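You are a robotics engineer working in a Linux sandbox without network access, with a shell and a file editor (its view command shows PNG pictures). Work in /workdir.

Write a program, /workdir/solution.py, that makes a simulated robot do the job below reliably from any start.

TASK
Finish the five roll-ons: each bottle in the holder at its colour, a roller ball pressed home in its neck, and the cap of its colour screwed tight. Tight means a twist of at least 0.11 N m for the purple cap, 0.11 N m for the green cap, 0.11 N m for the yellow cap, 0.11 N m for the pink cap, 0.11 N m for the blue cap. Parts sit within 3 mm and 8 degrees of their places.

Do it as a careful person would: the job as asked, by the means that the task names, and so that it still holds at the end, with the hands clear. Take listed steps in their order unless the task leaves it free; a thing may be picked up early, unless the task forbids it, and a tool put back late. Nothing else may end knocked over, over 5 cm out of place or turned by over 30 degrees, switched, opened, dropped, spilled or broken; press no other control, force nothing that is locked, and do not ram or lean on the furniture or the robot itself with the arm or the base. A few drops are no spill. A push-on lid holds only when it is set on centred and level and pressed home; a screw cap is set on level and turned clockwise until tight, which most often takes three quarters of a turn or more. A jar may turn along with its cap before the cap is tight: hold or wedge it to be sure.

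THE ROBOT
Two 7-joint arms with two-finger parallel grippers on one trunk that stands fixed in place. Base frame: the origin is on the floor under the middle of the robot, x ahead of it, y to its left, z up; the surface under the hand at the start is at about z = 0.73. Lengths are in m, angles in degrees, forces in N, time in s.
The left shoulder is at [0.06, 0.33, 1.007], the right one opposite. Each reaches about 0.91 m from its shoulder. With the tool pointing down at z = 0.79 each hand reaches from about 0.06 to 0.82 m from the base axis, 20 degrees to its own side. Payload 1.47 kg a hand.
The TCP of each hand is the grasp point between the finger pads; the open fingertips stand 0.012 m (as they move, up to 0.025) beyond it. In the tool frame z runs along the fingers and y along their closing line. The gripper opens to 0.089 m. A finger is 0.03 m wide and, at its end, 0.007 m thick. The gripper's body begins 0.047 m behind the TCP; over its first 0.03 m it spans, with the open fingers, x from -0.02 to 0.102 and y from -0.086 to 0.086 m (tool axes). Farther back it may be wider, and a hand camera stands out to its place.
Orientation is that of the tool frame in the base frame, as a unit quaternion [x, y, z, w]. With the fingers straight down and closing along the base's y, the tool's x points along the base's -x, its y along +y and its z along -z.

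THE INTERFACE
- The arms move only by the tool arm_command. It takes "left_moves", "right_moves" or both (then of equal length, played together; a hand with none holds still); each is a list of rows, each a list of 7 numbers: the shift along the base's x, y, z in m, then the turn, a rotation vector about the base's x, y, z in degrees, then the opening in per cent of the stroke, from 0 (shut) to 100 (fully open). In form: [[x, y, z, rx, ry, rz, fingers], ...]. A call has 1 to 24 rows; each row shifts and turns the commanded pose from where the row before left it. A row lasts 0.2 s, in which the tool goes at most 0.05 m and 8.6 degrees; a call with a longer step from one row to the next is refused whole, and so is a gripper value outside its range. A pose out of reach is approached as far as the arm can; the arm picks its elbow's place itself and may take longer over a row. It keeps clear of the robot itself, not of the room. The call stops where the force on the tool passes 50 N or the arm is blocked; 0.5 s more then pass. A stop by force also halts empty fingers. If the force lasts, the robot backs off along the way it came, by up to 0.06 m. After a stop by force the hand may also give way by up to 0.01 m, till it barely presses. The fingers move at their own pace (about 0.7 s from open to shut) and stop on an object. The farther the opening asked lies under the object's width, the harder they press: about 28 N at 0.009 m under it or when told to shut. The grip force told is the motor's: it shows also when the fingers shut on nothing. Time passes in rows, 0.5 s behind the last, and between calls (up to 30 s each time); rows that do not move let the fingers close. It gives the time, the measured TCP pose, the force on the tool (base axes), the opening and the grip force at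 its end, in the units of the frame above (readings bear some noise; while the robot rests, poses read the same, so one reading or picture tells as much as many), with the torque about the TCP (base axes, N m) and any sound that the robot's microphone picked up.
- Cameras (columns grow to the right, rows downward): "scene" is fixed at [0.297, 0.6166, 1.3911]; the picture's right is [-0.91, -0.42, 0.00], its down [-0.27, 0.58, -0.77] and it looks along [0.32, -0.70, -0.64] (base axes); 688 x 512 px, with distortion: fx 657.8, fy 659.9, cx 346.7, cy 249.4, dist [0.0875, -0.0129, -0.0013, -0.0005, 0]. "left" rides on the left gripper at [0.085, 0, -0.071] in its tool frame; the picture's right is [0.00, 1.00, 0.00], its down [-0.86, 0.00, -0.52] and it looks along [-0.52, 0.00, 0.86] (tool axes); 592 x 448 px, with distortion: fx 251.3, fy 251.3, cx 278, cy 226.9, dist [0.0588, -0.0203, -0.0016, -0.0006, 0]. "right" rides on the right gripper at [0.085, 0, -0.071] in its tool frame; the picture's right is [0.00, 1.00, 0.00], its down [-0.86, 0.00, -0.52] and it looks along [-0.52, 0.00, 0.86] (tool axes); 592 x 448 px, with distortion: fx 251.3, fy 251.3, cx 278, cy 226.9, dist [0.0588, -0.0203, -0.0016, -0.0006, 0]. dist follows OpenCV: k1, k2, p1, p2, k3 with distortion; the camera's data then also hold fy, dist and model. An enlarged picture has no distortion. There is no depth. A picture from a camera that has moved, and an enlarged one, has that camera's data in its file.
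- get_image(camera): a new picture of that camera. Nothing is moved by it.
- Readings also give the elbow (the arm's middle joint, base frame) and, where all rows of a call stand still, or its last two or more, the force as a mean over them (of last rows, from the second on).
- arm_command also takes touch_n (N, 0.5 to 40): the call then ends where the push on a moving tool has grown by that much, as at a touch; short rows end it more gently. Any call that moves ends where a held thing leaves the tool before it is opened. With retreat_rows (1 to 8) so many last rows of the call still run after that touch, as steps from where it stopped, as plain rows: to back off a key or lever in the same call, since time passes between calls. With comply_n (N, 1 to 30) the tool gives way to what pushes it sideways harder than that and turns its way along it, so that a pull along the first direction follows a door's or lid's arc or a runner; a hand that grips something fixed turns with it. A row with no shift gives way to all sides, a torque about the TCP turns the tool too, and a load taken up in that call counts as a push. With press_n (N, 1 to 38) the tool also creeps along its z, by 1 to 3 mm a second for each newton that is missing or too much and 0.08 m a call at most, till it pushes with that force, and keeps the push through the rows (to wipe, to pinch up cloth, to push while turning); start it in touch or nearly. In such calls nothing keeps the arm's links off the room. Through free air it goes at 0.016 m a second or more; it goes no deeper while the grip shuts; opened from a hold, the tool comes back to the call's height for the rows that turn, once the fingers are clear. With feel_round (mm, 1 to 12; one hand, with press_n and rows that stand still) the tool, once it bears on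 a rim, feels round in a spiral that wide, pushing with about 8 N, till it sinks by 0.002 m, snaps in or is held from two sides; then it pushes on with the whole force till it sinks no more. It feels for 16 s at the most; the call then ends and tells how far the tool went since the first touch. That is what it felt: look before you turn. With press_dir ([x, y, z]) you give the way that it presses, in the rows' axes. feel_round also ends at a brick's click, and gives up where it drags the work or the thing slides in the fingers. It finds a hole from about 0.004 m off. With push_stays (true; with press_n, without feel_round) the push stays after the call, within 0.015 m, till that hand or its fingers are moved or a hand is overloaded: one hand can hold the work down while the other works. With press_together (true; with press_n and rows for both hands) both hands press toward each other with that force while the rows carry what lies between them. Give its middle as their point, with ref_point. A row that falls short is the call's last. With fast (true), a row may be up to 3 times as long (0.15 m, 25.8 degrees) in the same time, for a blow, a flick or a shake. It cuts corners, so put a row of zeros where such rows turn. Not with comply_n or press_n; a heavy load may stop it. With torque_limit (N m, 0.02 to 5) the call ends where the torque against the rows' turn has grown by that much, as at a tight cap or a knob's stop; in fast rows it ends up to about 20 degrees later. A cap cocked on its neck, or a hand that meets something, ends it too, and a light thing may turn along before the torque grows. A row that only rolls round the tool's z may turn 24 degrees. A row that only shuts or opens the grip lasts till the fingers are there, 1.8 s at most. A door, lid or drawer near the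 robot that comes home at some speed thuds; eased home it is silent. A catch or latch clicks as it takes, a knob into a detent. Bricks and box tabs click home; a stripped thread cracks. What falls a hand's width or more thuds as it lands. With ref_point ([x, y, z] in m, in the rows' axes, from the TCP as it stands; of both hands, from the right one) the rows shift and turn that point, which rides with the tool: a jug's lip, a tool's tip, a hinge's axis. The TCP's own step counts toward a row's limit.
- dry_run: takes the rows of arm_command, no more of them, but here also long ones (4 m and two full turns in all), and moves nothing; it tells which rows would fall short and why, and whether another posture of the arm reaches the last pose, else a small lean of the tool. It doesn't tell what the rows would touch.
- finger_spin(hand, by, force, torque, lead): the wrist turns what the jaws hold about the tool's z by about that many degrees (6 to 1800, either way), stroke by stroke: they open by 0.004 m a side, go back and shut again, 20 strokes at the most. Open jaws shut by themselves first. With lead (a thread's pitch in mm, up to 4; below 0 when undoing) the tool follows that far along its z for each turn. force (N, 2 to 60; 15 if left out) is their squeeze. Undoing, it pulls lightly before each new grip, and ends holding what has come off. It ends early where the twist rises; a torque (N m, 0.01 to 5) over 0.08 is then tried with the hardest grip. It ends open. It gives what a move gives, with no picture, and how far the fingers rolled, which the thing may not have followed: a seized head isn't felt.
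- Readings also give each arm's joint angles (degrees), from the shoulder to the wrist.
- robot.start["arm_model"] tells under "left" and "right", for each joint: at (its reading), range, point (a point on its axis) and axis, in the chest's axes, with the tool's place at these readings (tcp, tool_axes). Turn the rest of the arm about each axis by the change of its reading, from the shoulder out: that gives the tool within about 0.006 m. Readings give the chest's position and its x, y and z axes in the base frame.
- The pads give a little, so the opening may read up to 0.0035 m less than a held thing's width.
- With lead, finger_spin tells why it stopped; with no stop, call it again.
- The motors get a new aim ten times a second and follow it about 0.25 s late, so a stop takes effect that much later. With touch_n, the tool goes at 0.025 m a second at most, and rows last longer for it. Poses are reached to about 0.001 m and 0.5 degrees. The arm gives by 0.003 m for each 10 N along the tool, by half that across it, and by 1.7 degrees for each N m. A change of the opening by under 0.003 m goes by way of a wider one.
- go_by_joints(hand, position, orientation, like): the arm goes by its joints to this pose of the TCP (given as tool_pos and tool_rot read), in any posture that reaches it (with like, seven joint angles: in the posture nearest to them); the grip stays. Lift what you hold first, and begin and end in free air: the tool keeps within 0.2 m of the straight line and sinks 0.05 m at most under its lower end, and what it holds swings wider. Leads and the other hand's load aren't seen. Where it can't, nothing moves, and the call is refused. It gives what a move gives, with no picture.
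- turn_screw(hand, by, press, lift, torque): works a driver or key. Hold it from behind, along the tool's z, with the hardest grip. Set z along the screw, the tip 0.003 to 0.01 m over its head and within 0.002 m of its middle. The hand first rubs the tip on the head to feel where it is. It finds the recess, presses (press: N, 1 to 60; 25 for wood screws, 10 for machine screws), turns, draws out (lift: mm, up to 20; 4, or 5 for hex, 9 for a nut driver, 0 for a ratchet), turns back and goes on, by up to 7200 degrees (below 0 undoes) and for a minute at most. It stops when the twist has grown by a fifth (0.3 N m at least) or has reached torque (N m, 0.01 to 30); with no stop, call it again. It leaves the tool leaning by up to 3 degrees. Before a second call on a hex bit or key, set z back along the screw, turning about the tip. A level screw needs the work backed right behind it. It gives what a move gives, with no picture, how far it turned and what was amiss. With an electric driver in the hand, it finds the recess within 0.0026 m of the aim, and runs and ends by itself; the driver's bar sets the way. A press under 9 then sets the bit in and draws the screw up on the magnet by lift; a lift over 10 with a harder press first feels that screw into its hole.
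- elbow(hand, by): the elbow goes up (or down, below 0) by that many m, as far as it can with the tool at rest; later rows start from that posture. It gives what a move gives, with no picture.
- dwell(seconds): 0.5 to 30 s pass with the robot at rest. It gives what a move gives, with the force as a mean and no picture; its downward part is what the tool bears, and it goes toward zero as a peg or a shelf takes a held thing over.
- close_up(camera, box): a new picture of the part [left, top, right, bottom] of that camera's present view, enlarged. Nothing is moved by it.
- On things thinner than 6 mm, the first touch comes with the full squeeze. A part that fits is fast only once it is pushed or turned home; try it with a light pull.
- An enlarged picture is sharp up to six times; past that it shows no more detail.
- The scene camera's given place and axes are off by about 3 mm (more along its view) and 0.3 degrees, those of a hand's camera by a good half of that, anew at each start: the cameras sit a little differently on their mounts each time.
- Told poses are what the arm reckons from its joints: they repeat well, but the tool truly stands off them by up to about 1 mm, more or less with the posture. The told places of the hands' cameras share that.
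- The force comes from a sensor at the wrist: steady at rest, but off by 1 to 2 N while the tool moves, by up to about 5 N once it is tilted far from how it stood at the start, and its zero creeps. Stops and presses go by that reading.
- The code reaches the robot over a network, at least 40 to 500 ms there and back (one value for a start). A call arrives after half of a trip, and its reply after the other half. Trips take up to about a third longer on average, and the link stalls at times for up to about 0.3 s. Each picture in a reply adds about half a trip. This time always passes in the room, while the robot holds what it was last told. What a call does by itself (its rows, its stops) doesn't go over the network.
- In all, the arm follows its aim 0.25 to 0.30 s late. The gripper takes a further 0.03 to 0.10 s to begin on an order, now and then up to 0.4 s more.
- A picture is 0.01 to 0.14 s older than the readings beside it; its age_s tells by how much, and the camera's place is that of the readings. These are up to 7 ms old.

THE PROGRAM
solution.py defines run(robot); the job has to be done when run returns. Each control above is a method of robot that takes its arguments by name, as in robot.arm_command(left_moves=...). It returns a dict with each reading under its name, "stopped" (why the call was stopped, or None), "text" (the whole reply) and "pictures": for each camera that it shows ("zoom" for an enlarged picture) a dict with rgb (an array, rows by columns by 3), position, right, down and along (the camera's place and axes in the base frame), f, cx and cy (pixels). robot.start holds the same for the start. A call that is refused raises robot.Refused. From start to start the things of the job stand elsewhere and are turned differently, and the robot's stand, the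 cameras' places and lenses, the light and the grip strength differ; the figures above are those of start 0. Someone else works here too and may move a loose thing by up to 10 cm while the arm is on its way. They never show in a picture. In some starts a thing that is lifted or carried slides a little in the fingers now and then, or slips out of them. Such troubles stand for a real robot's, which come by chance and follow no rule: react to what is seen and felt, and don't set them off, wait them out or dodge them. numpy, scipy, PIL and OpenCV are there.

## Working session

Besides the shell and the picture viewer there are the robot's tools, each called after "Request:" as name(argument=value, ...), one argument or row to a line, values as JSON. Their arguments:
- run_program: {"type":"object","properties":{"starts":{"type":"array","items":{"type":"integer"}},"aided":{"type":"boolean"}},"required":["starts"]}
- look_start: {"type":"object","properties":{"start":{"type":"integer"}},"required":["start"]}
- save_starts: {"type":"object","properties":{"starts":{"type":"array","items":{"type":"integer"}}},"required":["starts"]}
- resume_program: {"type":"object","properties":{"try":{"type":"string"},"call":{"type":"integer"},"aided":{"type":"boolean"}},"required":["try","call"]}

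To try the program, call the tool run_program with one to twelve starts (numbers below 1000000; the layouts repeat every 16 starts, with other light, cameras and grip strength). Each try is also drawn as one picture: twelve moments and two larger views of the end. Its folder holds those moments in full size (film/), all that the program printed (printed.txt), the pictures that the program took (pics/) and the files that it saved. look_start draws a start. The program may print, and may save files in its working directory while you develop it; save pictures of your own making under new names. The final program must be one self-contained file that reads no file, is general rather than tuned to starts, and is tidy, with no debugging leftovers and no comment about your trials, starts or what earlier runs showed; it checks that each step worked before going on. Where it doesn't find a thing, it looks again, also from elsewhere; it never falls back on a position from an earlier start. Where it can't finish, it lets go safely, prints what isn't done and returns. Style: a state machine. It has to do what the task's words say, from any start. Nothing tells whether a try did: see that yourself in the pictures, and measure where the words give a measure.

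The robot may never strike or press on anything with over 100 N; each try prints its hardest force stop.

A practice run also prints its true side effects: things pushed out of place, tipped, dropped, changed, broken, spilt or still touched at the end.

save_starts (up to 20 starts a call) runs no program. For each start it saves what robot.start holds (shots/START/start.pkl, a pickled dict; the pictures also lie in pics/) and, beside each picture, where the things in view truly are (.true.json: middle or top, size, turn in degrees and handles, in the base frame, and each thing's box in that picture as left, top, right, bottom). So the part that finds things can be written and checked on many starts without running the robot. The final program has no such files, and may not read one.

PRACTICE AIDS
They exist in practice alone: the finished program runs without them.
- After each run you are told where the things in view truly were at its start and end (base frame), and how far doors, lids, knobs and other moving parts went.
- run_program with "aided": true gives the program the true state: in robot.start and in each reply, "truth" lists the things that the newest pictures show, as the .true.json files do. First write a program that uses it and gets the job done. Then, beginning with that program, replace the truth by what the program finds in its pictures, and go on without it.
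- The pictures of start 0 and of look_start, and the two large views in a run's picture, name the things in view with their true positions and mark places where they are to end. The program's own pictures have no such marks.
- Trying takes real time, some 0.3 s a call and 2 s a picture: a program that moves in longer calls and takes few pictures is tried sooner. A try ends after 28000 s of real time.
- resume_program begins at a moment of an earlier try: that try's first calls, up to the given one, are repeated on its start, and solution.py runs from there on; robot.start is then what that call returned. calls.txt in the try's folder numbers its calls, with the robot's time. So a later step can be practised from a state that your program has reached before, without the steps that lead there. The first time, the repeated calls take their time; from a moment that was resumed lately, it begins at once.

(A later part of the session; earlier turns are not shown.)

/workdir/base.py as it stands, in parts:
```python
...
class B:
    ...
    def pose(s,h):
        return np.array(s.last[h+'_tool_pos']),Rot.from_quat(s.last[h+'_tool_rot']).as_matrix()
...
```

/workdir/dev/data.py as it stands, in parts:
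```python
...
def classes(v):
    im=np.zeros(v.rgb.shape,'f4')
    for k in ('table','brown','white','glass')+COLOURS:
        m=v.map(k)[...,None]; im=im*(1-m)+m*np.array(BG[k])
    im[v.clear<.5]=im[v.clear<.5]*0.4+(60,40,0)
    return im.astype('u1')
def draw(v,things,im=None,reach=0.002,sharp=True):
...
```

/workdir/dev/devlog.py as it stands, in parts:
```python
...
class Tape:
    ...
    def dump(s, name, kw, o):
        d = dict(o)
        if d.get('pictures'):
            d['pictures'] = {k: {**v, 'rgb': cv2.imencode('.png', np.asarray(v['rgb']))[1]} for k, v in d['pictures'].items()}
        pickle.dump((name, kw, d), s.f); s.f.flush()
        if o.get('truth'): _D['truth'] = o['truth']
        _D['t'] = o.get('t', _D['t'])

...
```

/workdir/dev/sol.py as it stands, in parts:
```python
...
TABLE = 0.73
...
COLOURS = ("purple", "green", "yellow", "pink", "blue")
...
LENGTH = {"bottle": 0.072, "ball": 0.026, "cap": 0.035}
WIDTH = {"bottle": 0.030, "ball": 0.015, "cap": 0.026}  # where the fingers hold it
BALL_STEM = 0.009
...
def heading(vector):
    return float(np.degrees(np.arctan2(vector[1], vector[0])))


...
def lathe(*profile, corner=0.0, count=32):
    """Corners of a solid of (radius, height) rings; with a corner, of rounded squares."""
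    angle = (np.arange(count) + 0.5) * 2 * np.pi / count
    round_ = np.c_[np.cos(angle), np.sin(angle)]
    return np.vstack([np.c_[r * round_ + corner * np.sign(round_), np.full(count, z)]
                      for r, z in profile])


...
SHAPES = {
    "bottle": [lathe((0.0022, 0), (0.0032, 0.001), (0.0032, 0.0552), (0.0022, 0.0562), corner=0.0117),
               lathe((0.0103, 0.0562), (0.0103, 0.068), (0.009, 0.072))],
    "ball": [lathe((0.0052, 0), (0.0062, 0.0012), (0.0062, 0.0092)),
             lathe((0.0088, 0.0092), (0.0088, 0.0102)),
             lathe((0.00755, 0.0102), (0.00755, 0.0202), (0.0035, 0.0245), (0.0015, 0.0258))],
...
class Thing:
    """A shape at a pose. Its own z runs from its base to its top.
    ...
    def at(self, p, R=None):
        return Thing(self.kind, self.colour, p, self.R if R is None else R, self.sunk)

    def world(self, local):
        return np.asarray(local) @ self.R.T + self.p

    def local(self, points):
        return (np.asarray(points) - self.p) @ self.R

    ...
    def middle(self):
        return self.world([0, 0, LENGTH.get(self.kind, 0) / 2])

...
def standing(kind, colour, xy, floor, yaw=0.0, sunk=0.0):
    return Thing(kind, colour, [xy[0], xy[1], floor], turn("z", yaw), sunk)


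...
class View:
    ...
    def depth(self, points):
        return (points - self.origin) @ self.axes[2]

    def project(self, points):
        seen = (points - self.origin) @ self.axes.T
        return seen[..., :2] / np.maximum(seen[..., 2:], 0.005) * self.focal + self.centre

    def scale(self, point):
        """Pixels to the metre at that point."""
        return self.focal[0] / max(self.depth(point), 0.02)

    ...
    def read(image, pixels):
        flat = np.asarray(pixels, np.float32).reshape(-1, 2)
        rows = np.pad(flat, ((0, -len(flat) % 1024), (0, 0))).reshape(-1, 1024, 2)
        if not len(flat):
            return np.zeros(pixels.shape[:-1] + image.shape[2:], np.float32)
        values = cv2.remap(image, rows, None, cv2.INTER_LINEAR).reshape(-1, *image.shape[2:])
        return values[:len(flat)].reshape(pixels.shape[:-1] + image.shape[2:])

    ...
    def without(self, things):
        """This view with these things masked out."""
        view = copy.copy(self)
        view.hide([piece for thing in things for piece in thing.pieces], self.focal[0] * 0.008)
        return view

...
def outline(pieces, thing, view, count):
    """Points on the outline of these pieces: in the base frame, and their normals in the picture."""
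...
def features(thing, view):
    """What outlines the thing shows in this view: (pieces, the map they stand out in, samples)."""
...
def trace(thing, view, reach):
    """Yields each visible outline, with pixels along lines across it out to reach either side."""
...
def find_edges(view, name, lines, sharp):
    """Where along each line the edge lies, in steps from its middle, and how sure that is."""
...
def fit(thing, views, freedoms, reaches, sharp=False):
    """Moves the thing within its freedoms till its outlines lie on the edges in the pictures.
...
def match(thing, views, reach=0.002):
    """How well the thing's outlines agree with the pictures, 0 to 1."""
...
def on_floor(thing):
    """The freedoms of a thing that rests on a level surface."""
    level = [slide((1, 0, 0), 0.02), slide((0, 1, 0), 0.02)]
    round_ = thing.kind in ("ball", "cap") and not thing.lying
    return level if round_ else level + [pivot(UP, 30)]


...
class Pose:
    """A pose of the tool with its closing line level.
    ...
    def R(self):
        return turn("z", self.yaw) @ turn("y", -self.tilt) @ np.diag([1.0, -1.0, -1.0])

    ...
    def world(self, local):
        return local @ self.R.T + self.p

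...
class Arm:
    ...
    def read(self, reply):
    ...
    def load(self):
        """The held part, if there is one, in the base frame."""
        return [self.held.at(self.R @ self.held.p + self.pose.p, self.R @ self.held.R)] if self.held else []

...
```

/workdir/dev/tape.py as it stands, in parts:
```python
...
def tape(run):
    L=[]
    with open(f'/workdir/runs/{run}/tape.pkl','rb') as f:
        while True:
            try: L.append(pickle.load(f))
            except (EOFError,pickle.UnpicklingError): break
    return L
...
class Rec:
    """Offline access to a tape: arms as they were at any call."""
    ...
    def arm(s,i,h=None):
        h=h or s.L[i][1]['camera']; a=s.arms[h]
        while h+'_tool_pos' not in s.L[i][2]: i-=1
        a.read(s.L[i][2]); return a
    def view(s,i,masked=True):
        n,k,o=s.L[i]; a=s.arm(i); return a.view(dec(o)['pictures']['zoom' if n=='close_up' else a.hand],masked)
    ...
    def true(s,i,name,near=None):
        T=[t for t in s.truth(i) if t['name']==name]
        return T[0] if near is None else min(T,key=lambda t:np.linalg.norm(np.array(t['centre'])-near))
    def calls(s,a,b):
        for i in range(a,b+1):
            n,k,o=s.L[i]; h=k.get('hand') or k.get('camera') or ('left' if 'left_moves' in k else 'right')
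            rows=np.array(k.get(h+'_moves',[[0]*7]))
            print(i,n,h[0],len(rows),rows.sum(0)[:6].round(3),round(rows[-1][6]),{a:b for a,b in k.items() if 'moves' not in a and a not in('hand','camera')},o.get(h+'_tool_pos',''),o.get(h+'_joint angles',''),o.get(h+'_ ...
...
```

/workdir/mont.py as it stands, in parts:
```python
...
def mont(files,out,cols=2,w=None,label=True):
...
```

```bash
cd /workdir; cat runs/010_start2/dev.txt
```

```text
move  15.1 [ 0.3005 -0.4504  1.0003] [ 13. -49. -29. 146. -22.  81.  -4.] [-0.12 -0.4   1.23] None []
elbow 16.6 [ 0.3005 -0.4503  1.    ] [-17. -42.  -7. 147.  -5.  76. -21.] [-0.1  -0.29  1.26] None []
move  20.9 [ 0.7408 -0.1608  0.9007] [ 8. 45. 10. 65. -8. 63.  3.] [ 0.3  -0.29  1.18] None []
elbow 21.9 [ 0.7406 -0.161   0.9006] [ 8. 45. 10. 65. -8. 63.  3.] [ 0.3  -0.29  1.18] None []
move  25.2 [ 0.3697 -0.24    0.899 ] [  3. -25.  13. 152.   7.  52.  -4.] [-0.02 -0.32  1.3 ] None []
elbow 26.2 [ 0.3699 -0.2399  0.899 ] [  3. -25.  13. 152.   7.  52.  -4.] [-0.02 -0.32  1.3 ] None []
move  28.8 [ 0.5198 -0.0696  0.9   ] [ 10.  16.  22. 109.  -7.  56.   4.] [ 0.18 -0.29  1.27] None []
elbow 29.8 [ 0.5197 -0.0697  0.9   ] [ 10.  16.  22. 109.  -7.  56.   4.] [ 0.18 -0.29  1.27] None []
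move  32.3 [0.3902 0.0998 0.8998] [ 24.  20.  32. 106. -12.  57.   1.] [ 0.18 -0.25  1.27] None []
elbow 33.3 [0.3903 0.0996 0.8998] [ 24.  20.  32. 106. -12.  57.   1.] [ 0.18 -0.25  1.27] None []
move  37.4 [ 0.3987 -0.4     0.9   ] [-15. -19.   4. 148.   1.  51.  47.] [ 0.02 -0.32  1.3 ] None []
elbow 38.4 [ 0.3987 -0.4     0.9   ] [-15. -19.   4. 148.   1.  51.  47.] [ 0.02 -0.32  1.3 ] None []
move  43.6 [0.6013 0.1002 0.8999] [ 26.  55.  27.  49. -22.  80. -54.] [ 0.29 -0.19  1.14] None []
elbow 44.8 [0.6014 0.0995 0.9002] [ 32.  53.  14.  50. -11.  78. -57.] [ 0.28 -0.18  1.14] None []
park  51.0 [ 0.3002 -0.4502  0.9999] [-10. -44. -13. 147.  -9.  76. -18.] [-0.1  -0.31  1.25] None []
far   55.4 [ 0.7405 -0.1612  0.9002] [11. 45.  4. 65. -3. 62.  0.] [ 0.3  -0.28  1.18] None []
park  59.7 [ 0.3005 -0.4499  0.9996] [ -9. -44. -13. 147. -10.  76. -16.] [-0.11 -0.32  1.25] None []
far   64.0 [ 0.7405 -0.1604  0.9004] [12. 45.  3. 65. -2. 62.  0.] [ 0.3  -0.28  1.18] None []
park  68.3 [ 0.3002 -0.4498  0.9992] [-10. -44. -13. 147.  -9.  76. -17.] [-0.11 -0.31  1.25] None []
far   72.6 [ 0.7402 -0.1606  0.901 ] [12. 45.  4. 65. -2. 62.  0.] [ 0.3  -0.28  1.18] None []
mid   75.8 [ 0.4604 -0.3393  0.9994] [  2. -14.  -3. 127.  -1.  68.  -1.] [ 0.04 -0.33  1.3 ] None []
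joints 76.8 [ 0.4598 -0.3406  0.9995] [  2. -15.  -3. 127.  -1.  68.  -1.] [ 0.04 -0.33  1.3 ] None []
```

```bash
cd /workdir; cat > tmp/h1.py <<'E'
import sys; sys.path.insert(0,'/workdir/dev')
from tape import *
def tthing(t,kind,colour):
    th=standing(kind,colour,t['centre'],t['centre'][2]-LENGTH[kind]/2,t['yaw']); return th
if __name__=='__main__':
    r=Rec('009_start6'); ims=[]
    for i in (45,49):
        V=[r.view(i-1),r.view(i)]; th=tthing(r.true(i,'purple bottle'),'bottle','purple'); a=r.arms['left']
        th=standing('bottle','purple',a.pose.p,a.pose.p[2]-0.0259-0.036,-30)
        H=standing('holder',list(COLOURS),[0.563,0.023],TABLE,60.1)
        ims+= [draw(V[1],[th,H]),draw(V[1],[th],classes(V[1])),draw(V[0].without([th]),[H])]
    mont(ims,'tmp/a.png',3)
E
python3 tmp/h1.py
```

```text
(no output)
```

View /workdir/tmp/a.png

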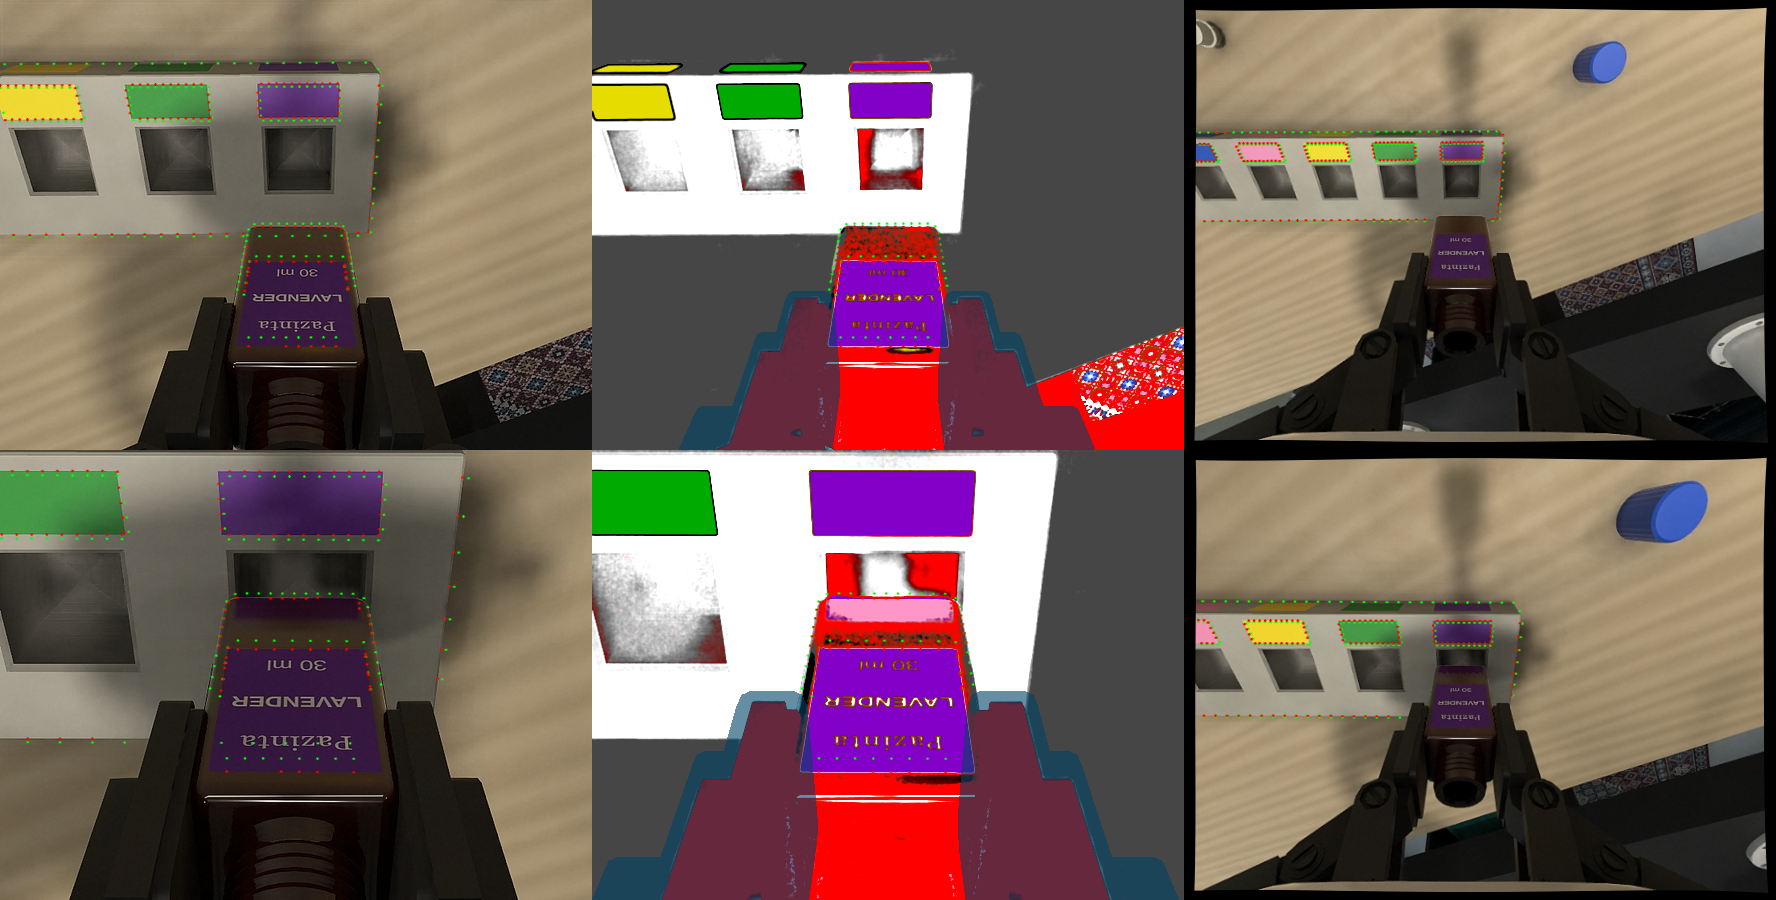

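```bash
cd /workdir; cat >> dev/tape.py <<'E'
def events(r):
    """(type, call, kind, colour, logged middle, yaw, tilt)"""
    out=[]
    for l in r.log:
        m=re.match(r'\[ *(\d+) +[\d.]+\] +(refit|held|seated) (\w+) (\w+) \[([^\]]*)\] yaw (\S+) tilt (\S+)',l)
        if m: out.append((m[2],int(m[1]),m[4],None if m[4]=='ball' else m[3],np.array(m[5].split(),float),float(m[6]),float(m[7])))
    return out
def grasps(r):
    """for each pick: approach call, grip call, held calls"""
    E=events(r); out=[]
    for k,e in enumerate(E):
        if e[0]=='refit':
            H=[]
            for f in E[k+1:]:
                if f[0]=='refit': break
                if f[0]=='held': H.append(f[1])
            if H:
                h=r.L[e[1]][1]['camera']
                g=[i for i in range(e[1],H[0]) if r.L[i][0]=='arm_command' and h+'_moves' in r.L[i][1] and r.L[i][1][h+'_moves'][0][6]==0][0]
                out.append((e,h,g,H))
    return out
E
python3 - <<'E'
s=open('/workdir/dev/tape.py').read()
m="if __name__=='__main__':\n    Rec(sys.argv[1]).calls(int(sys.argv[2]),int(sys.argv[3]))\n"
open('/workdir/dev/tape.py','w').write(s.replace(m,'')+m)
E
cat > tmp/h2.py <<'E'
import sys; sys.path.insert(0,'/workdir/dev')
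from tape import *
for run in ('009_start2','009_start0','009_start6'):
    r=Rec(run)
    for e,h,g,H in grasps(r):
        name=f"{e[3] or 'roller'} {e[2]}"
        t0=r.true(e[1],name,e[4]); a=r.arm(g,h); p0=(np.array(t0['centre'])-a.pose.p)@a.R; f0=(e[4]-a.pose.p)@a.R; tilt=a.pose.tilt
        a=r.arm(H[0]); t1=r.true(H[0],name,a.pose.p); p1=(np.array(t1['centre'])-a.pose.p)@a.R
        ln=[l for l in r.log if l.startswith(f'[{H[0]:4d}') and 'held' in l][0]; f1=np.array(re.search(r'in hand \[([^\]]*)',ln)[1].split(),float)
        print(run[-1],h[0],name.ljust(14),f'tilt {tilt:3.0f}','fit0',(f0*1e3).round(1),'true0-fit0',((p0-f0)*1e3).round(1),'true1-fit0',((p1-f0)*1e3).round(1),t1['tilt'],'fit1-fit0',(f1-f0*1e3).round(1))
E
python3 tmp/h2.py
```

```text
2 r pink bottle    tilt   0 fit0 [ 0.5  0.1 24.3] true0-fit0 [ 0.6 -0.7  0. ] true1-fit0 [-0.8 -0.5  3.8] 0 fit1-fit0 [-2.4 -0.2  5.6]
2 r purple bottle  tilt  -0 fit0 [ 0.5 -0.1 27.1] true0-fit0 [ 0.8 -0.7 -0. ] true1-fit0 [-0.2 -1.  -0.2] 0 fit1-fit0 [-2.2 -0.1  1.6]
2 l green bottle   tilt  -0 fit0 [-0.  -0.2 26.8] true0-fit0 [0.9 0.5 0. ] true1-fit0 [0.7 0.1 0.5] 1 fit1-fit0 [-1.7  0.1  2.1]
2 l yellow bottle  tilt  -0 fit0 [-0.3 -0.4 26.4] true0-fit0 [ 0.5  0.3 -0. ] true1-fit0 [ 0.6  0.2 -0.7] 1 fit1-fit0 [-1.8  0.4  1.8]
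2 r blue bottle    tilt   8 fit0 [ 0.   0.3 26. ] true0-fit0 [ 0.1 -0.9  0. ] true1-fit0 [ 0.1 -0.7 -0.2] 0 fit1-fit0 [-1.9 -0.4  1.3]
2 r roller ball    tilt  -0 fit0 [ 0.1 -0.5 24.5] true0-fit0 [-0.6 -0.5 -0. ] true1-fit0 [-0.4 -0.3  0.2] 0 fit1-fit0 [-0.   0.5  0. ]
2 r roller ball    tilt   0 fit0 [ 0.2 -0.1 23.3] true0-fit0 [-0.9 -0.8  0. ] true1-fit0 [-0.5 -0.4 -0.5] 0 fit1-fit0 [0.1 0.1 0. ]
2 r roller ball    tilt   8 fit0 [ 0.1 -0.9 24.1] true0-fit0 [-0.5 -0.5 -0.1] true1-fit0 [-0.4  0.2  1.8] 0 fit1-fit0 [-0.   0.9 -0. ]
2 l roller ball    tilt  -0 fit0 [-0.4  0.  23.5] true0-fit0 [0.4 0.6 0. ] true1-fit0 [ 0.4 -0.  -1. ] 0 fit1-fit0 [-0. -0. -0.]
2 r roller ball    tilt  16 fit0 [-0.4  0.  25.2] true0-fit0 [-0.4 -0.3 -0.1] true1-fit0 [-0.1 -0.5 -0.2] 0 fit1-fit0 [-3.1  0.1  4.4]
2 r yellow cap     tilt   0 fit0 [ 0.1 -0.2 22.9] true0-fit0 [ 0.1 -0.2  0.5] true1-fit0 [-0.8 -0.3 -0.5] 0 fit1-fit0 [-0.8  0.2  0.6]
2 r blue cap       tilt   0 fit0 [ 0.3 -0.3 20.9] true0-fit0 [-0.4 -0.7  0.5] true1-fit0 [-0.8 -0.3 -0.3] 1 fit1-fit0 [-0.6  0.2  0.8]
0 r pink bottle    tilt  -0 fit0 [ 0.5 -0.  26.1] true0-fit0 [ 0.5 -1.   0. ] true1-fit0 [ 1.1 -1.1 -0.1] 1 fit1-fit0 [-1.6  0.1  1.9]
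0 l purple bottle  tilt   0 fit0 [-0.3  0.7 25. ] true0-fit0 [ 1.2 -0.4  0. ] true1-fit0 [0.9 0.  0.3] 1 fit1-fit0 [-1.4 -0.7  1.6]
0 l yellow bottle  tilt  -0 fit0 [ 0.7 -0.5 26. ] true0-fit0 [ 1.  -0.2 -0. ] true1-fit0 [0.2 0.3 0.1] 0 fit1-fit0 [-1.6  0.4  1.6]
0 l blue bottle    tilt  16 fit0 [-0.4 -0.2 26.2] true0-fit0 [-0.1 -0.1 -0. ] true1-fit0 [-0.4  0.2 -0.3] 1 fit1-fit0 [-0.9  0.3  0.3]
0 l green bottle   tilt  16 fit0 [-0.5 -0.  27.2] true0-fit0 [-0.1 -0.1 -0. ] true1-fit0 [-0.7 -0.1 -0.7] 0 fit1-fit0 [-1.5  0.   0.8]
0 l roller ball    tilt  24 fit0 [-0.4  0.1 25.7] true0-fit0 [-0.4 -0.7 -0.2] true1-fit0 [ 0.4  0.3 -0.1] 0 fit1-fit0 [ 0.6 -0.1 -0.3]
0 l roller ball    tilt  24 fit0 [-0.7 -0.6 27.4] true0-fit0 [ 0.8 -0.2  0.4] true1-fit0 [ 0.5  0.1 -0.2] 2 fit1-fit0 [ 0.7  0.5 -0.5]
0 r roller ball    tilt   8 fit0 [-0.1  0.5 25.6] true0-fit0 [ 0.1 -1.   0. ] true1-fit0 [ 0.2 -0.9 -0.4] 1 fit1-fit0 [-0.  -0.5 -0.1]
0 r roller ball    tilt  31 fit0 [-0.3 -0.1 25.2] true0-fit0 [ 0.2 -0.9  0.1] true1-fit0 [ 0.4 -0.2 -0. ] 0 fit1-fit0 [0.  0.1 0.1]
0 l roller ball    tilt -12 fit0 [-7.1 -0.2 22.1] true0-fit0 [0.5 0.5 0.3] true1-fit0 [ 0.4 -0.2 -0.5] 97 fit1-fit0 [-0.   0.3 -0.3]
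0 r roller ball    tilt  -0 fit0 [ 6.  -0.3 18.3] true0-fit0 [-1.2 -0.3  0.4] true1-fit0 [-0.5  0.2 -0.5] 97 fit1-fit0 [-0.1  0.2 -0.5]
0 l roller ball    tilt   0 fit0 [-6.   0.2 18.6] true0-fit0 [ 0.3 -0.   0.4] true1-fit0 [ 0.3 -0.7  0.3] 97 fit1-fit0 [ 0.  -0.2  0. ]
0 r roller ball    tilt  59 fit0 [-6.5 -0.4 24.8] true0-fit0 [ 0.2 -0.2  1.1] true1-fit0 [ 0.5 -0.2 -0.4] 0 fit1-fit0 [-0.   0.4  0.1]
0 r roller ball    tilt   0 fit0 [ 0.4  0.  24.2] true0-fit0 [-0.  -0.7 -0. ] true1-fit0 [ 0.1 -0.3  1.6] 0 fit1-fit0 [-1.4 -0.   3.3]
0 r pink cap       tilt  -0 fit0 [-0.7  0.3 20.7] true0-fit0 [ 0.6 -1.   0.5] true1-fit0 [ 0.5 -1.   0.3] 0 fit1-fit0 [-0.4 -0.3  0.8]
0 r yellow cap     tilt  -0 fit0 [-0.2  0.2 23. ] true0-fit0 [ 0.1 -0.5  0.5] true1-fit0 [ 0.3 -1.1  0.3] 0 fit1-fit0 [-1.3 -0.2  1.6]
6 l purple bottle  tilt   0 fit0 [-0.1  0.3 24.6] true0-fit0 [0.5 0.3 0. ] true1-fit0 [-0.2  0.1  0.5] 0 fit1-fit0 [-1.7 -0.3  1.2]
6 l purple bottle  tilt   0 fit0 [-0.3  0.  26.3] true0-fit0 [ 0.6 -0.   0. ] true1-fit0 [-0.  -0.5 -0.1] 0 fit1-fit0 [-2.2 -0.2  2. ]
6 l purple bottle  tilt  -0 fit0 [-0.5 -0.4 25.4] true0-fit0 [ 0.2 -0.1 -0. ] true1-fit0 [0.5 0.1 0.5] 1 fit1-fit0 [-1.5  0.5  1.2]
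6 l yellow bottle  tilt   0 fit0 [ 0.  -0.2 26.6] true0-fit0 [-0.3  0.4  0. ] true1-fit0 [0.2 0.6 0. ] 0 fit1-fit0 [-1.8  0.1  1.3]
6 l blue bottle    tilt  -0 fit0 [-0.1 -0.5 26.1] true0-fit0 [-0.1  0.4 -0. ] true1-fit0 [ 0.5  0.5 -0.1] 0 fit1-fit0 [-1.6  0.5  1.3]
6 l pink bottle    tilt   0 fit0 [-0.   0.3 25.4] true0-fit0 [ 0.6  0.2 -0. ] true1-fit0 [-0.5 -0.4  0.6] 0 fit1-fit0 [-1.4 -0.3  1.4]
6 r pink bottle    tilt  -0 fit0 [ 0.3 -0.7 26.9] true0-fit0 [ 0.7  0.  -0. ] true1-fit0 [0.6 0.1 0.2] 0 fit1-fit0 [-1.7  0.4  1. ]
6 r pink bottle    tilt   0 fit0 [-0.8  0.2 25.9] true0-fit0 [ 1.  0. -0.] true1-fit0 [ 0.9 -0.3 -0.7] 1 fit1-fit0 [-1.8 -0.2  1.1]
6 r pink bottle    tilt  -0 fit0 [ 0.3  0.2 25.7] true0-fit0 [ 1.1  0.6 -0. ] true1-fit0 [ 0.8  0.6 -0.2] 0 fit1-fit0 [-1.6 -0.3  1.4]
6 l green bottle   tilt  16 fit0 [-1.   0.1 26.6] true0-fit0 [-0.1  0.  -0. ] true1-fit0 [-0.5 -0.2  0.2] 1 fit1-fit0 [-1.2 -0.2  0.5]
6 l roller ball    tilt   8 fit0 [-0.2  0.3 25.4] true0-fit0 [ 0.4 -0.   0.1] true1-fit0 [-0.   0.   0.1] 1 fit1-fit0 [ 0.1 -0.3  0.1]
6 r roller ball    tilt   8 fit0 [-0.4 -0.2 25.2] true0-fit0 [0.8 1.3 0.1] true1-fit0 [ 1.2  0.4 -0.6] 0 fit1-fit0 [-0.   0.2  0. ]
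6 l roller ball    tilt  24 fit0 [ 0.9 -0.2 24. ] true0-fit0 [0.  0.7 0. ] true1-fit0 [ 0.2  0.1 -0.7] 0 fit1-fit0 [-1.7  0.2  2.5]
6 r roller ball    tilt  31 fit0 [-0.9 -0.  25.2] true0-fit0 [0.3 0.2 0.2] true1-fit0 [ 0.3 -0.2 -0.2] 0 fit1-fit0 [ 0.  0. -0.]
6 l roller ball    tilt  -0 fit0 [-0.2 -0.1 23.4] true0-fit0 [-0.2  0.5  0. ] true1-fit0 [-0.6 -0.1  0.1] 0 fit1-fit0 [-0.   0.1  0. ]
6 r roller ball    tilt  -0 fit0 [-0.1  0.2 23.7] true0-fit0 [ 0.4  0.1 -0. ] true1-fit0 [ 1.  -0.6 -0.3] 1 fit1-fit0 [-0.  -0.2 -0. ]
6 r yellow cap     tilt   0 fit0 [-0.1 -0.3 20.6] true0-fit0 [ 0.6 -0.3  0.5] true1-fit0 [ 0.4 -0.6 -0.5] 0 fit1-fit0 [-0.3  0.3  0.4]
6 l blue cap       tilt   8 fit0 [ 0.2  0.1 22. ] true0-fit0 [-0.3  0.   0.5] true1-fit0 [-0.2  0.2 -0.5] 0 fit1-fit0 [-1.7 -0.1  2. ]
```

```bash
cd /workdir; cat > tmp/mk.py <<'E'
# cache of examine events with views for offline fitting
import sys; sys.path.insert(0,'/workdir/dev')
from tape import *
D=[]
for run in sys.argv[2:]:
    r=Rec(run)
    for e,h,g,H in grasps(r):
        name=f"{e[3] or 'roller'} {e[2]}"; t0=r.true(e[1],name,e[4])
        if t0['tilt']>5: continue
        a=r.arm(g,h); pg,Rg,tilt=a.pose.p.copy(),a.R.copy(),a.pose.tilt
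        zt=t0['centre'][2]+(0.0005 if e[2]=='cap' else 0)
        th=standing(e[2],e[3],t0['centre'],zt-LENGTH[e[2]]/2,e[5],BALL_STEM*(e[2]=='ball' and zt>0.747))
        d=dict(run=run,hand=h,kind=e[2],colour=e[3],tilt=tilt,true=(th.p,th.R,th.sunk),grip=(pg,Rg),near=(e[1]-1,e[1]),held=[])
        for i in H:
            a=r.arm(i); t1=r.true(i,name,a.pose.p); d['held'].append((i,(np.array(t1['centre'])-a.pose.p)@a.R))
        D.append(d)
pickle.dump(D,open(sys.argv[1],'wb'))
E
python3 tmp/mk.py tmp/d9.pkl 009_start2 009_start0 009_start6
cat > tmp/h3.py <<'E'
import sys; sys.path.insert(0,'/workdir/dev')
from tape import *
from collections import defaultdict
D=pickle.load(open('tmp/d9.pkl','rb')); R={}; acc=defaultdict(list)
def resid(tag,th,v):
    for k,(name,pts,nor,step,lines,_) in enumerate(trace(th,v,0.0015)):
        off,sure=find_edges(v,name,lines,True); mm=off*step*v.depth(pts)/v.focal[0]*1e3; z=th.local(pts)[:,2]
        for side,m in (('base',nor[:,1]<-.8),('top',nor[:,1]>.8),('L',nor[:,0]<-.8),('R',nor[:,0]>.8)):
            m=m&(sure>.4)
            if m.sum()>2: acc[tag,th.kind,'label' if k else 'sil',side].append(np.median(mm[m]))
for d in D:
    r=R.get(d['run']) or R.setdefault(d['run'],Rec(d['run']))
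    if d['tilt']>10: continue
    th=Thing(d['kind'],d['colour'],*d['true']); resid('near',th,r.view(d['near'][1]))
    pg,Rg=d['grip']; h=th.at((th.p-pg)@Rg,Rg.T@th.R); h.sunk=0; h.p[1]-=h.middle[1]
    i,p1=d['held'][0]
    if abs(p1[2]-h.middle[2])>0.001: continue
    v=r.view(i); a=r.arm(i); a.held=h; resid('held',a.load[0],v)
for k in sorted(acc): print(k,len(acc[k]),np.round([np.mean(acc[k]),np.std(acc[k])],2))
E
python3 tmp/h3.py
```

```text
('held', 'ball', 'sil', 'base') 3 [0.08 0.28]
('held', 'ball', 'sil', 'top') 7 [0.02 0.42]
('held', 'bottle', 'label', 'L') 16 [-0.15  0.18]
('held', 'bottle', 'label', 'R') 16 [-0.14  0.16]
('held', 'bottle', 'label', 'base') 16 [-1.1   0.29]
('held', 'bottle', 'label', 'top') 12 [1.09 0.21]
('held', 'bottle', 'sil', 'L') 16 [-0.27  0.25]
('held', 'bottle', 'sil', 'R') 15 [-0.14  0.31]
('held', 'bottle', 'sil', 'base') 13 [-0.83  0.33]
('held', 'bottle', 'sil', 'top') 1 [0.69 0.  ]
('held', 'cap', 'sil', 'base') 6 [-0.18  0.28]
('held', 'cap', 'sil', 'top') 3 [-0.29  0.24]
('near', 'ball', 'sil', 'L') 10 [-0.14  0.68]
('near', 'ball', 'sil', 'R') 10 [0.07 0.68]
('near', 'ball', 'sil', 'base') 10 [-0.17  0.47]
('near', 'ball', 'sil', 'top') 10 [-0.2   0.43]
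('near', 'bottle', 'label', 'L') 17 [-0.23  0.51]
('near', 'bottle', 'label', 'R') 17 [-0.06  0.54]
('near', 'bottle', 'label', 'base') 17 [-0.69  0.38]
('near', 'bottle', 'label', 'top') 17 [0.7  0.34]
('near', 'bottle', 'sil', 'L') 17 [-0.22  0.5 ]
('near', 'bottle', 'sil', 'R') 17 [-0.05  0.46]
('near', 'bottle', 'sil', 'base') 2 [-0.32  0.24]
('near', 'bottle', 'sil', 'top') 17 [0.23 0.29]
('near', 'cap', 'sil', 'L') 6 [-0.45  0.34]
('near', 'cap', 'sil', 'R') 6 [0.44 0.31]
('near', 'cap', 'sil', 'base') 6 [-0.21  0.38]
('near', 'cap', 'sil', 'top') 6 [0.07 0.31]
```

```bash
cd /workdir; cat > tmp/h4.py <<'E'
import sys; sys.path.insert(0,'/workdir/dev')
from tape import *
import sol
D=pickle.load(open('tmp/d9.pkl','rb')); R={}
kind=sys.argv[1]
def rnd(r0,z0,r,sg): return [(r0-r*(1-np.cos(a)),z0+sg*r*(1-np.sin(a))) for a in np.radians([0,30,60,90])]
def shape(q):
    q=q*1e-3
    if kind=='bottle':
        hw,cr,rb,sh,rs,nr,nt,nc,l0,l1,lw,lf=q
        return [lathe((cr-rb,0),(cr,rb),(cr,sh-rs),(cr-rs,sh),corner=hw-cr),lathe((nr,sh),(nr,nt-0.004),(nr-nc,nt))],(l0,l1,lw,lf)
    if kind=='cap':
        r,h,c,b=q; return [lathe((r,b),(r,h-0.002),(r-c,h))],None
    sr,sc,fr,f0,br,bt,tr,tz=q
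    return [lathe((sr-sc,0),(sr,0.0012),(sr,f0)),lathe((fr,f0),(fr,f0+0.001)),lathe((br,f0+0.001),(br,bt),(tr,0.0245),(0.0015,tz))],None
q0={'bottle':[14.9,3.2,1.5,56.2,1,10.3,72,1.3,21,53.5,12.3,15],'cap':[12.95,35,1.15,0],'ball':[6.2,1,8.8,9.2,7.55,20.2,3.5,25.8]}[kind]; q0=np.array(q0,float)
def setm(q):
    S,l=shape(q); sol.SHAPES[kind]=S
    if l: sol.LABEL=((-l[2],l[2]),(l[0],l[1])); sol.WIDTH['bottle']=2*l[3]
obs=[]
for d in D:
    if d['kind']!=kind: continue
    r=R.get(d['run']) or R.setdefault(d['run'],Rec(d['run']))
    th=Thing(d['kind'],d['colour'],*d['true']); obs.append((th,r.view(d['near'][1])))
    pg,Rg=d['grip']; h=th.at((th.p-pg)@Rg,Rg.T@th.R); h.sunk=0; h.p[1]-=h.middle[1]
    i,p1=d['held'][0]
    if np.linalg.norm(p1-h.middle)<0.0012:
        v=r.view(i); a=r.arm(i); a.held=h; obs.append((a.load[0],v))
def dist(th,v,px):
    out=[]
    for (pieces,_,_),P in zip(features(th,v),px):
        ds=[]
        for pc in pieces:
            h=cv2.convexHull(v.project(th.world(pc)).astype('f4'))[:,0].astype(float); s=np.roll(h,-1,0)-h; n=s[:,::-1]*(1,-1)/(np.hypot(*s.T)[:,None]+1e-9)
            ds.append((P@n.T-(h*n).sum(1)).max(1))
        out.append(np.min(ds,0))
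    return np.concatenate(out)/v.scale(th.middle)*1e3
q=q0.copy()
for it in range(3):
    setm(q); A=np.eye(len(q))/1.0**2; b=(q0-q)/1.0**2; sh=[]; rms=[]
    for th0,v in obs:
        setm(q); th=fit(th0,[v],on_floor(th0),(0.002,0.0015,0.001),sharp=True); px=[]; W=[]
        for pieces,name,count in features(th,v):
            pts,nor=outline(pieces,th,v,count); st=np.maximum(0.001*v.focal[0]/v.depth(pts),3)/8
            lines=v.project(pts)[:,None]+nor[:,None]*(st[:,None]*np.arange(-10,11))[...,None]
            off,sure=find_edges(v,name,lines,True); px.append(lines[:,10]+nor*(st*off)[:,None]); W.append(sure)
        n0=len(px); e=dist(th,v,px); w=np.concatenate(W)/(1+(e/0.2)**2)**2/0.2**2/8
        try:
            J=[]
            for k in range(len(q)):
                setm(q+np.eye(len(q))[k]*0.1); J.append((dist(th,v,px)-e)/0.1)
            setm(q); J=np.array(J).T
        except ValueError: continue
        K=np.array([(dist(th.at(th.p+ax*1e-4),v,px)-e)/0.1 for ax in np.eye(3)]).T
        P=np.diag(1/np.array([.5,.5,.4])**2); off=(th.p-th0.p)*1e3
        Kw=K.T*w; M=np.linalg.inv(Kw@K+P); C=(J.T*w)@K; g=Kw@e+P@off
        A+=(J.T*w)@J-C@M@C.T; b+=-(J.T*w)@e+C@M@g; sh.append(off@Pose(0,heading(v.axes[0])+90,0).R); rms.append(np.sqrt((w*e*e).sum()/w.sum()))
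    q=q+np.linalg.solve(A,b); print(len(obs),q.round(2),'shift',np.mean(sh,0).round(2),'rms',np.mean(rms).round(3))
print('sd',np.sqrt(np.diag(np.linalg.inv(A))).round(2))
E
(python3 tmp/h4.py bottle > tmp/o1.txt 2>&1 & (python3 tmp/h4.py cap; python3 tmp/h4.py ball) > tmp/o2.txt 2>&1; wait); cat tmp/o1.txt tmp/o2.txt
```

```text
36 [14.75  2.99  2.27 56.62  0.68 10.43 72.14  1.26 21.77 53.96 12.26 14.97] shift [-0.37  0.04  0.  ] rms 0.081
36 [14.72  2.94  2.25 56.69  0.65 10.5  72.1   1.31 21.81 53.97 12.26 14.99] shift [-0.02  0.04  0.  ] rms 0.066
36 [14.71  2.95  2.24 56.72  0.63 10.53 72.09  1.33 21.82 53.96 12.26 14.99] shift [-0.02  0.04  0.  ] rms 0.064
sd [0.03 0.2  0.24 0.67 0.67 0.38 0.3  0.38 0.38 0.29 0.05 0.17]
12 [12.94 35.14  1.33  0.42] shift [-0.18  0.24  0.  ] rms 0.068
12 [12.94 35.09  1.38  0.43] shift [-0.01  0.23  0.  ] rms 0.06
12 [12.94 35.09  1.41  0.44] shift [-0.02  0.22  0.  ] rms 0.057
sd [0.06 0.33 0.28 0.32]
/workdir/tmp/h4.py:57: RuntimeWarning: invalid value encountered in scalar divide
  A+=(J.T*w)@J-C@M@C.T; b+=-(J.T*w)@e+C@M@g; sh.append(off@Pose(0,heading(v.axes[0])+90,0).R); rms.append(np.sqrt((w*e*e).sum()/w.sum()))
30 [ 6.13  1.    8.81  9.16  7.56 20.04  3.89 25.8 ] shift [-0.03  0.12  0.  ] rms nan
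30 [ 6.1   1.    8.81  9.16  7.56 20.01  3.95 25.8 ] shift [-0.03  0.1   0.  ] rms nan
30 [ 6.07  1.    8.81  9.22  7.56 20.05  3.98 25.8 ] shift [0.   0.01 0.  ] rms nan
sd [0.15 1.   0.03 0.31 0.07 0.33 0.26 1.  ]
```

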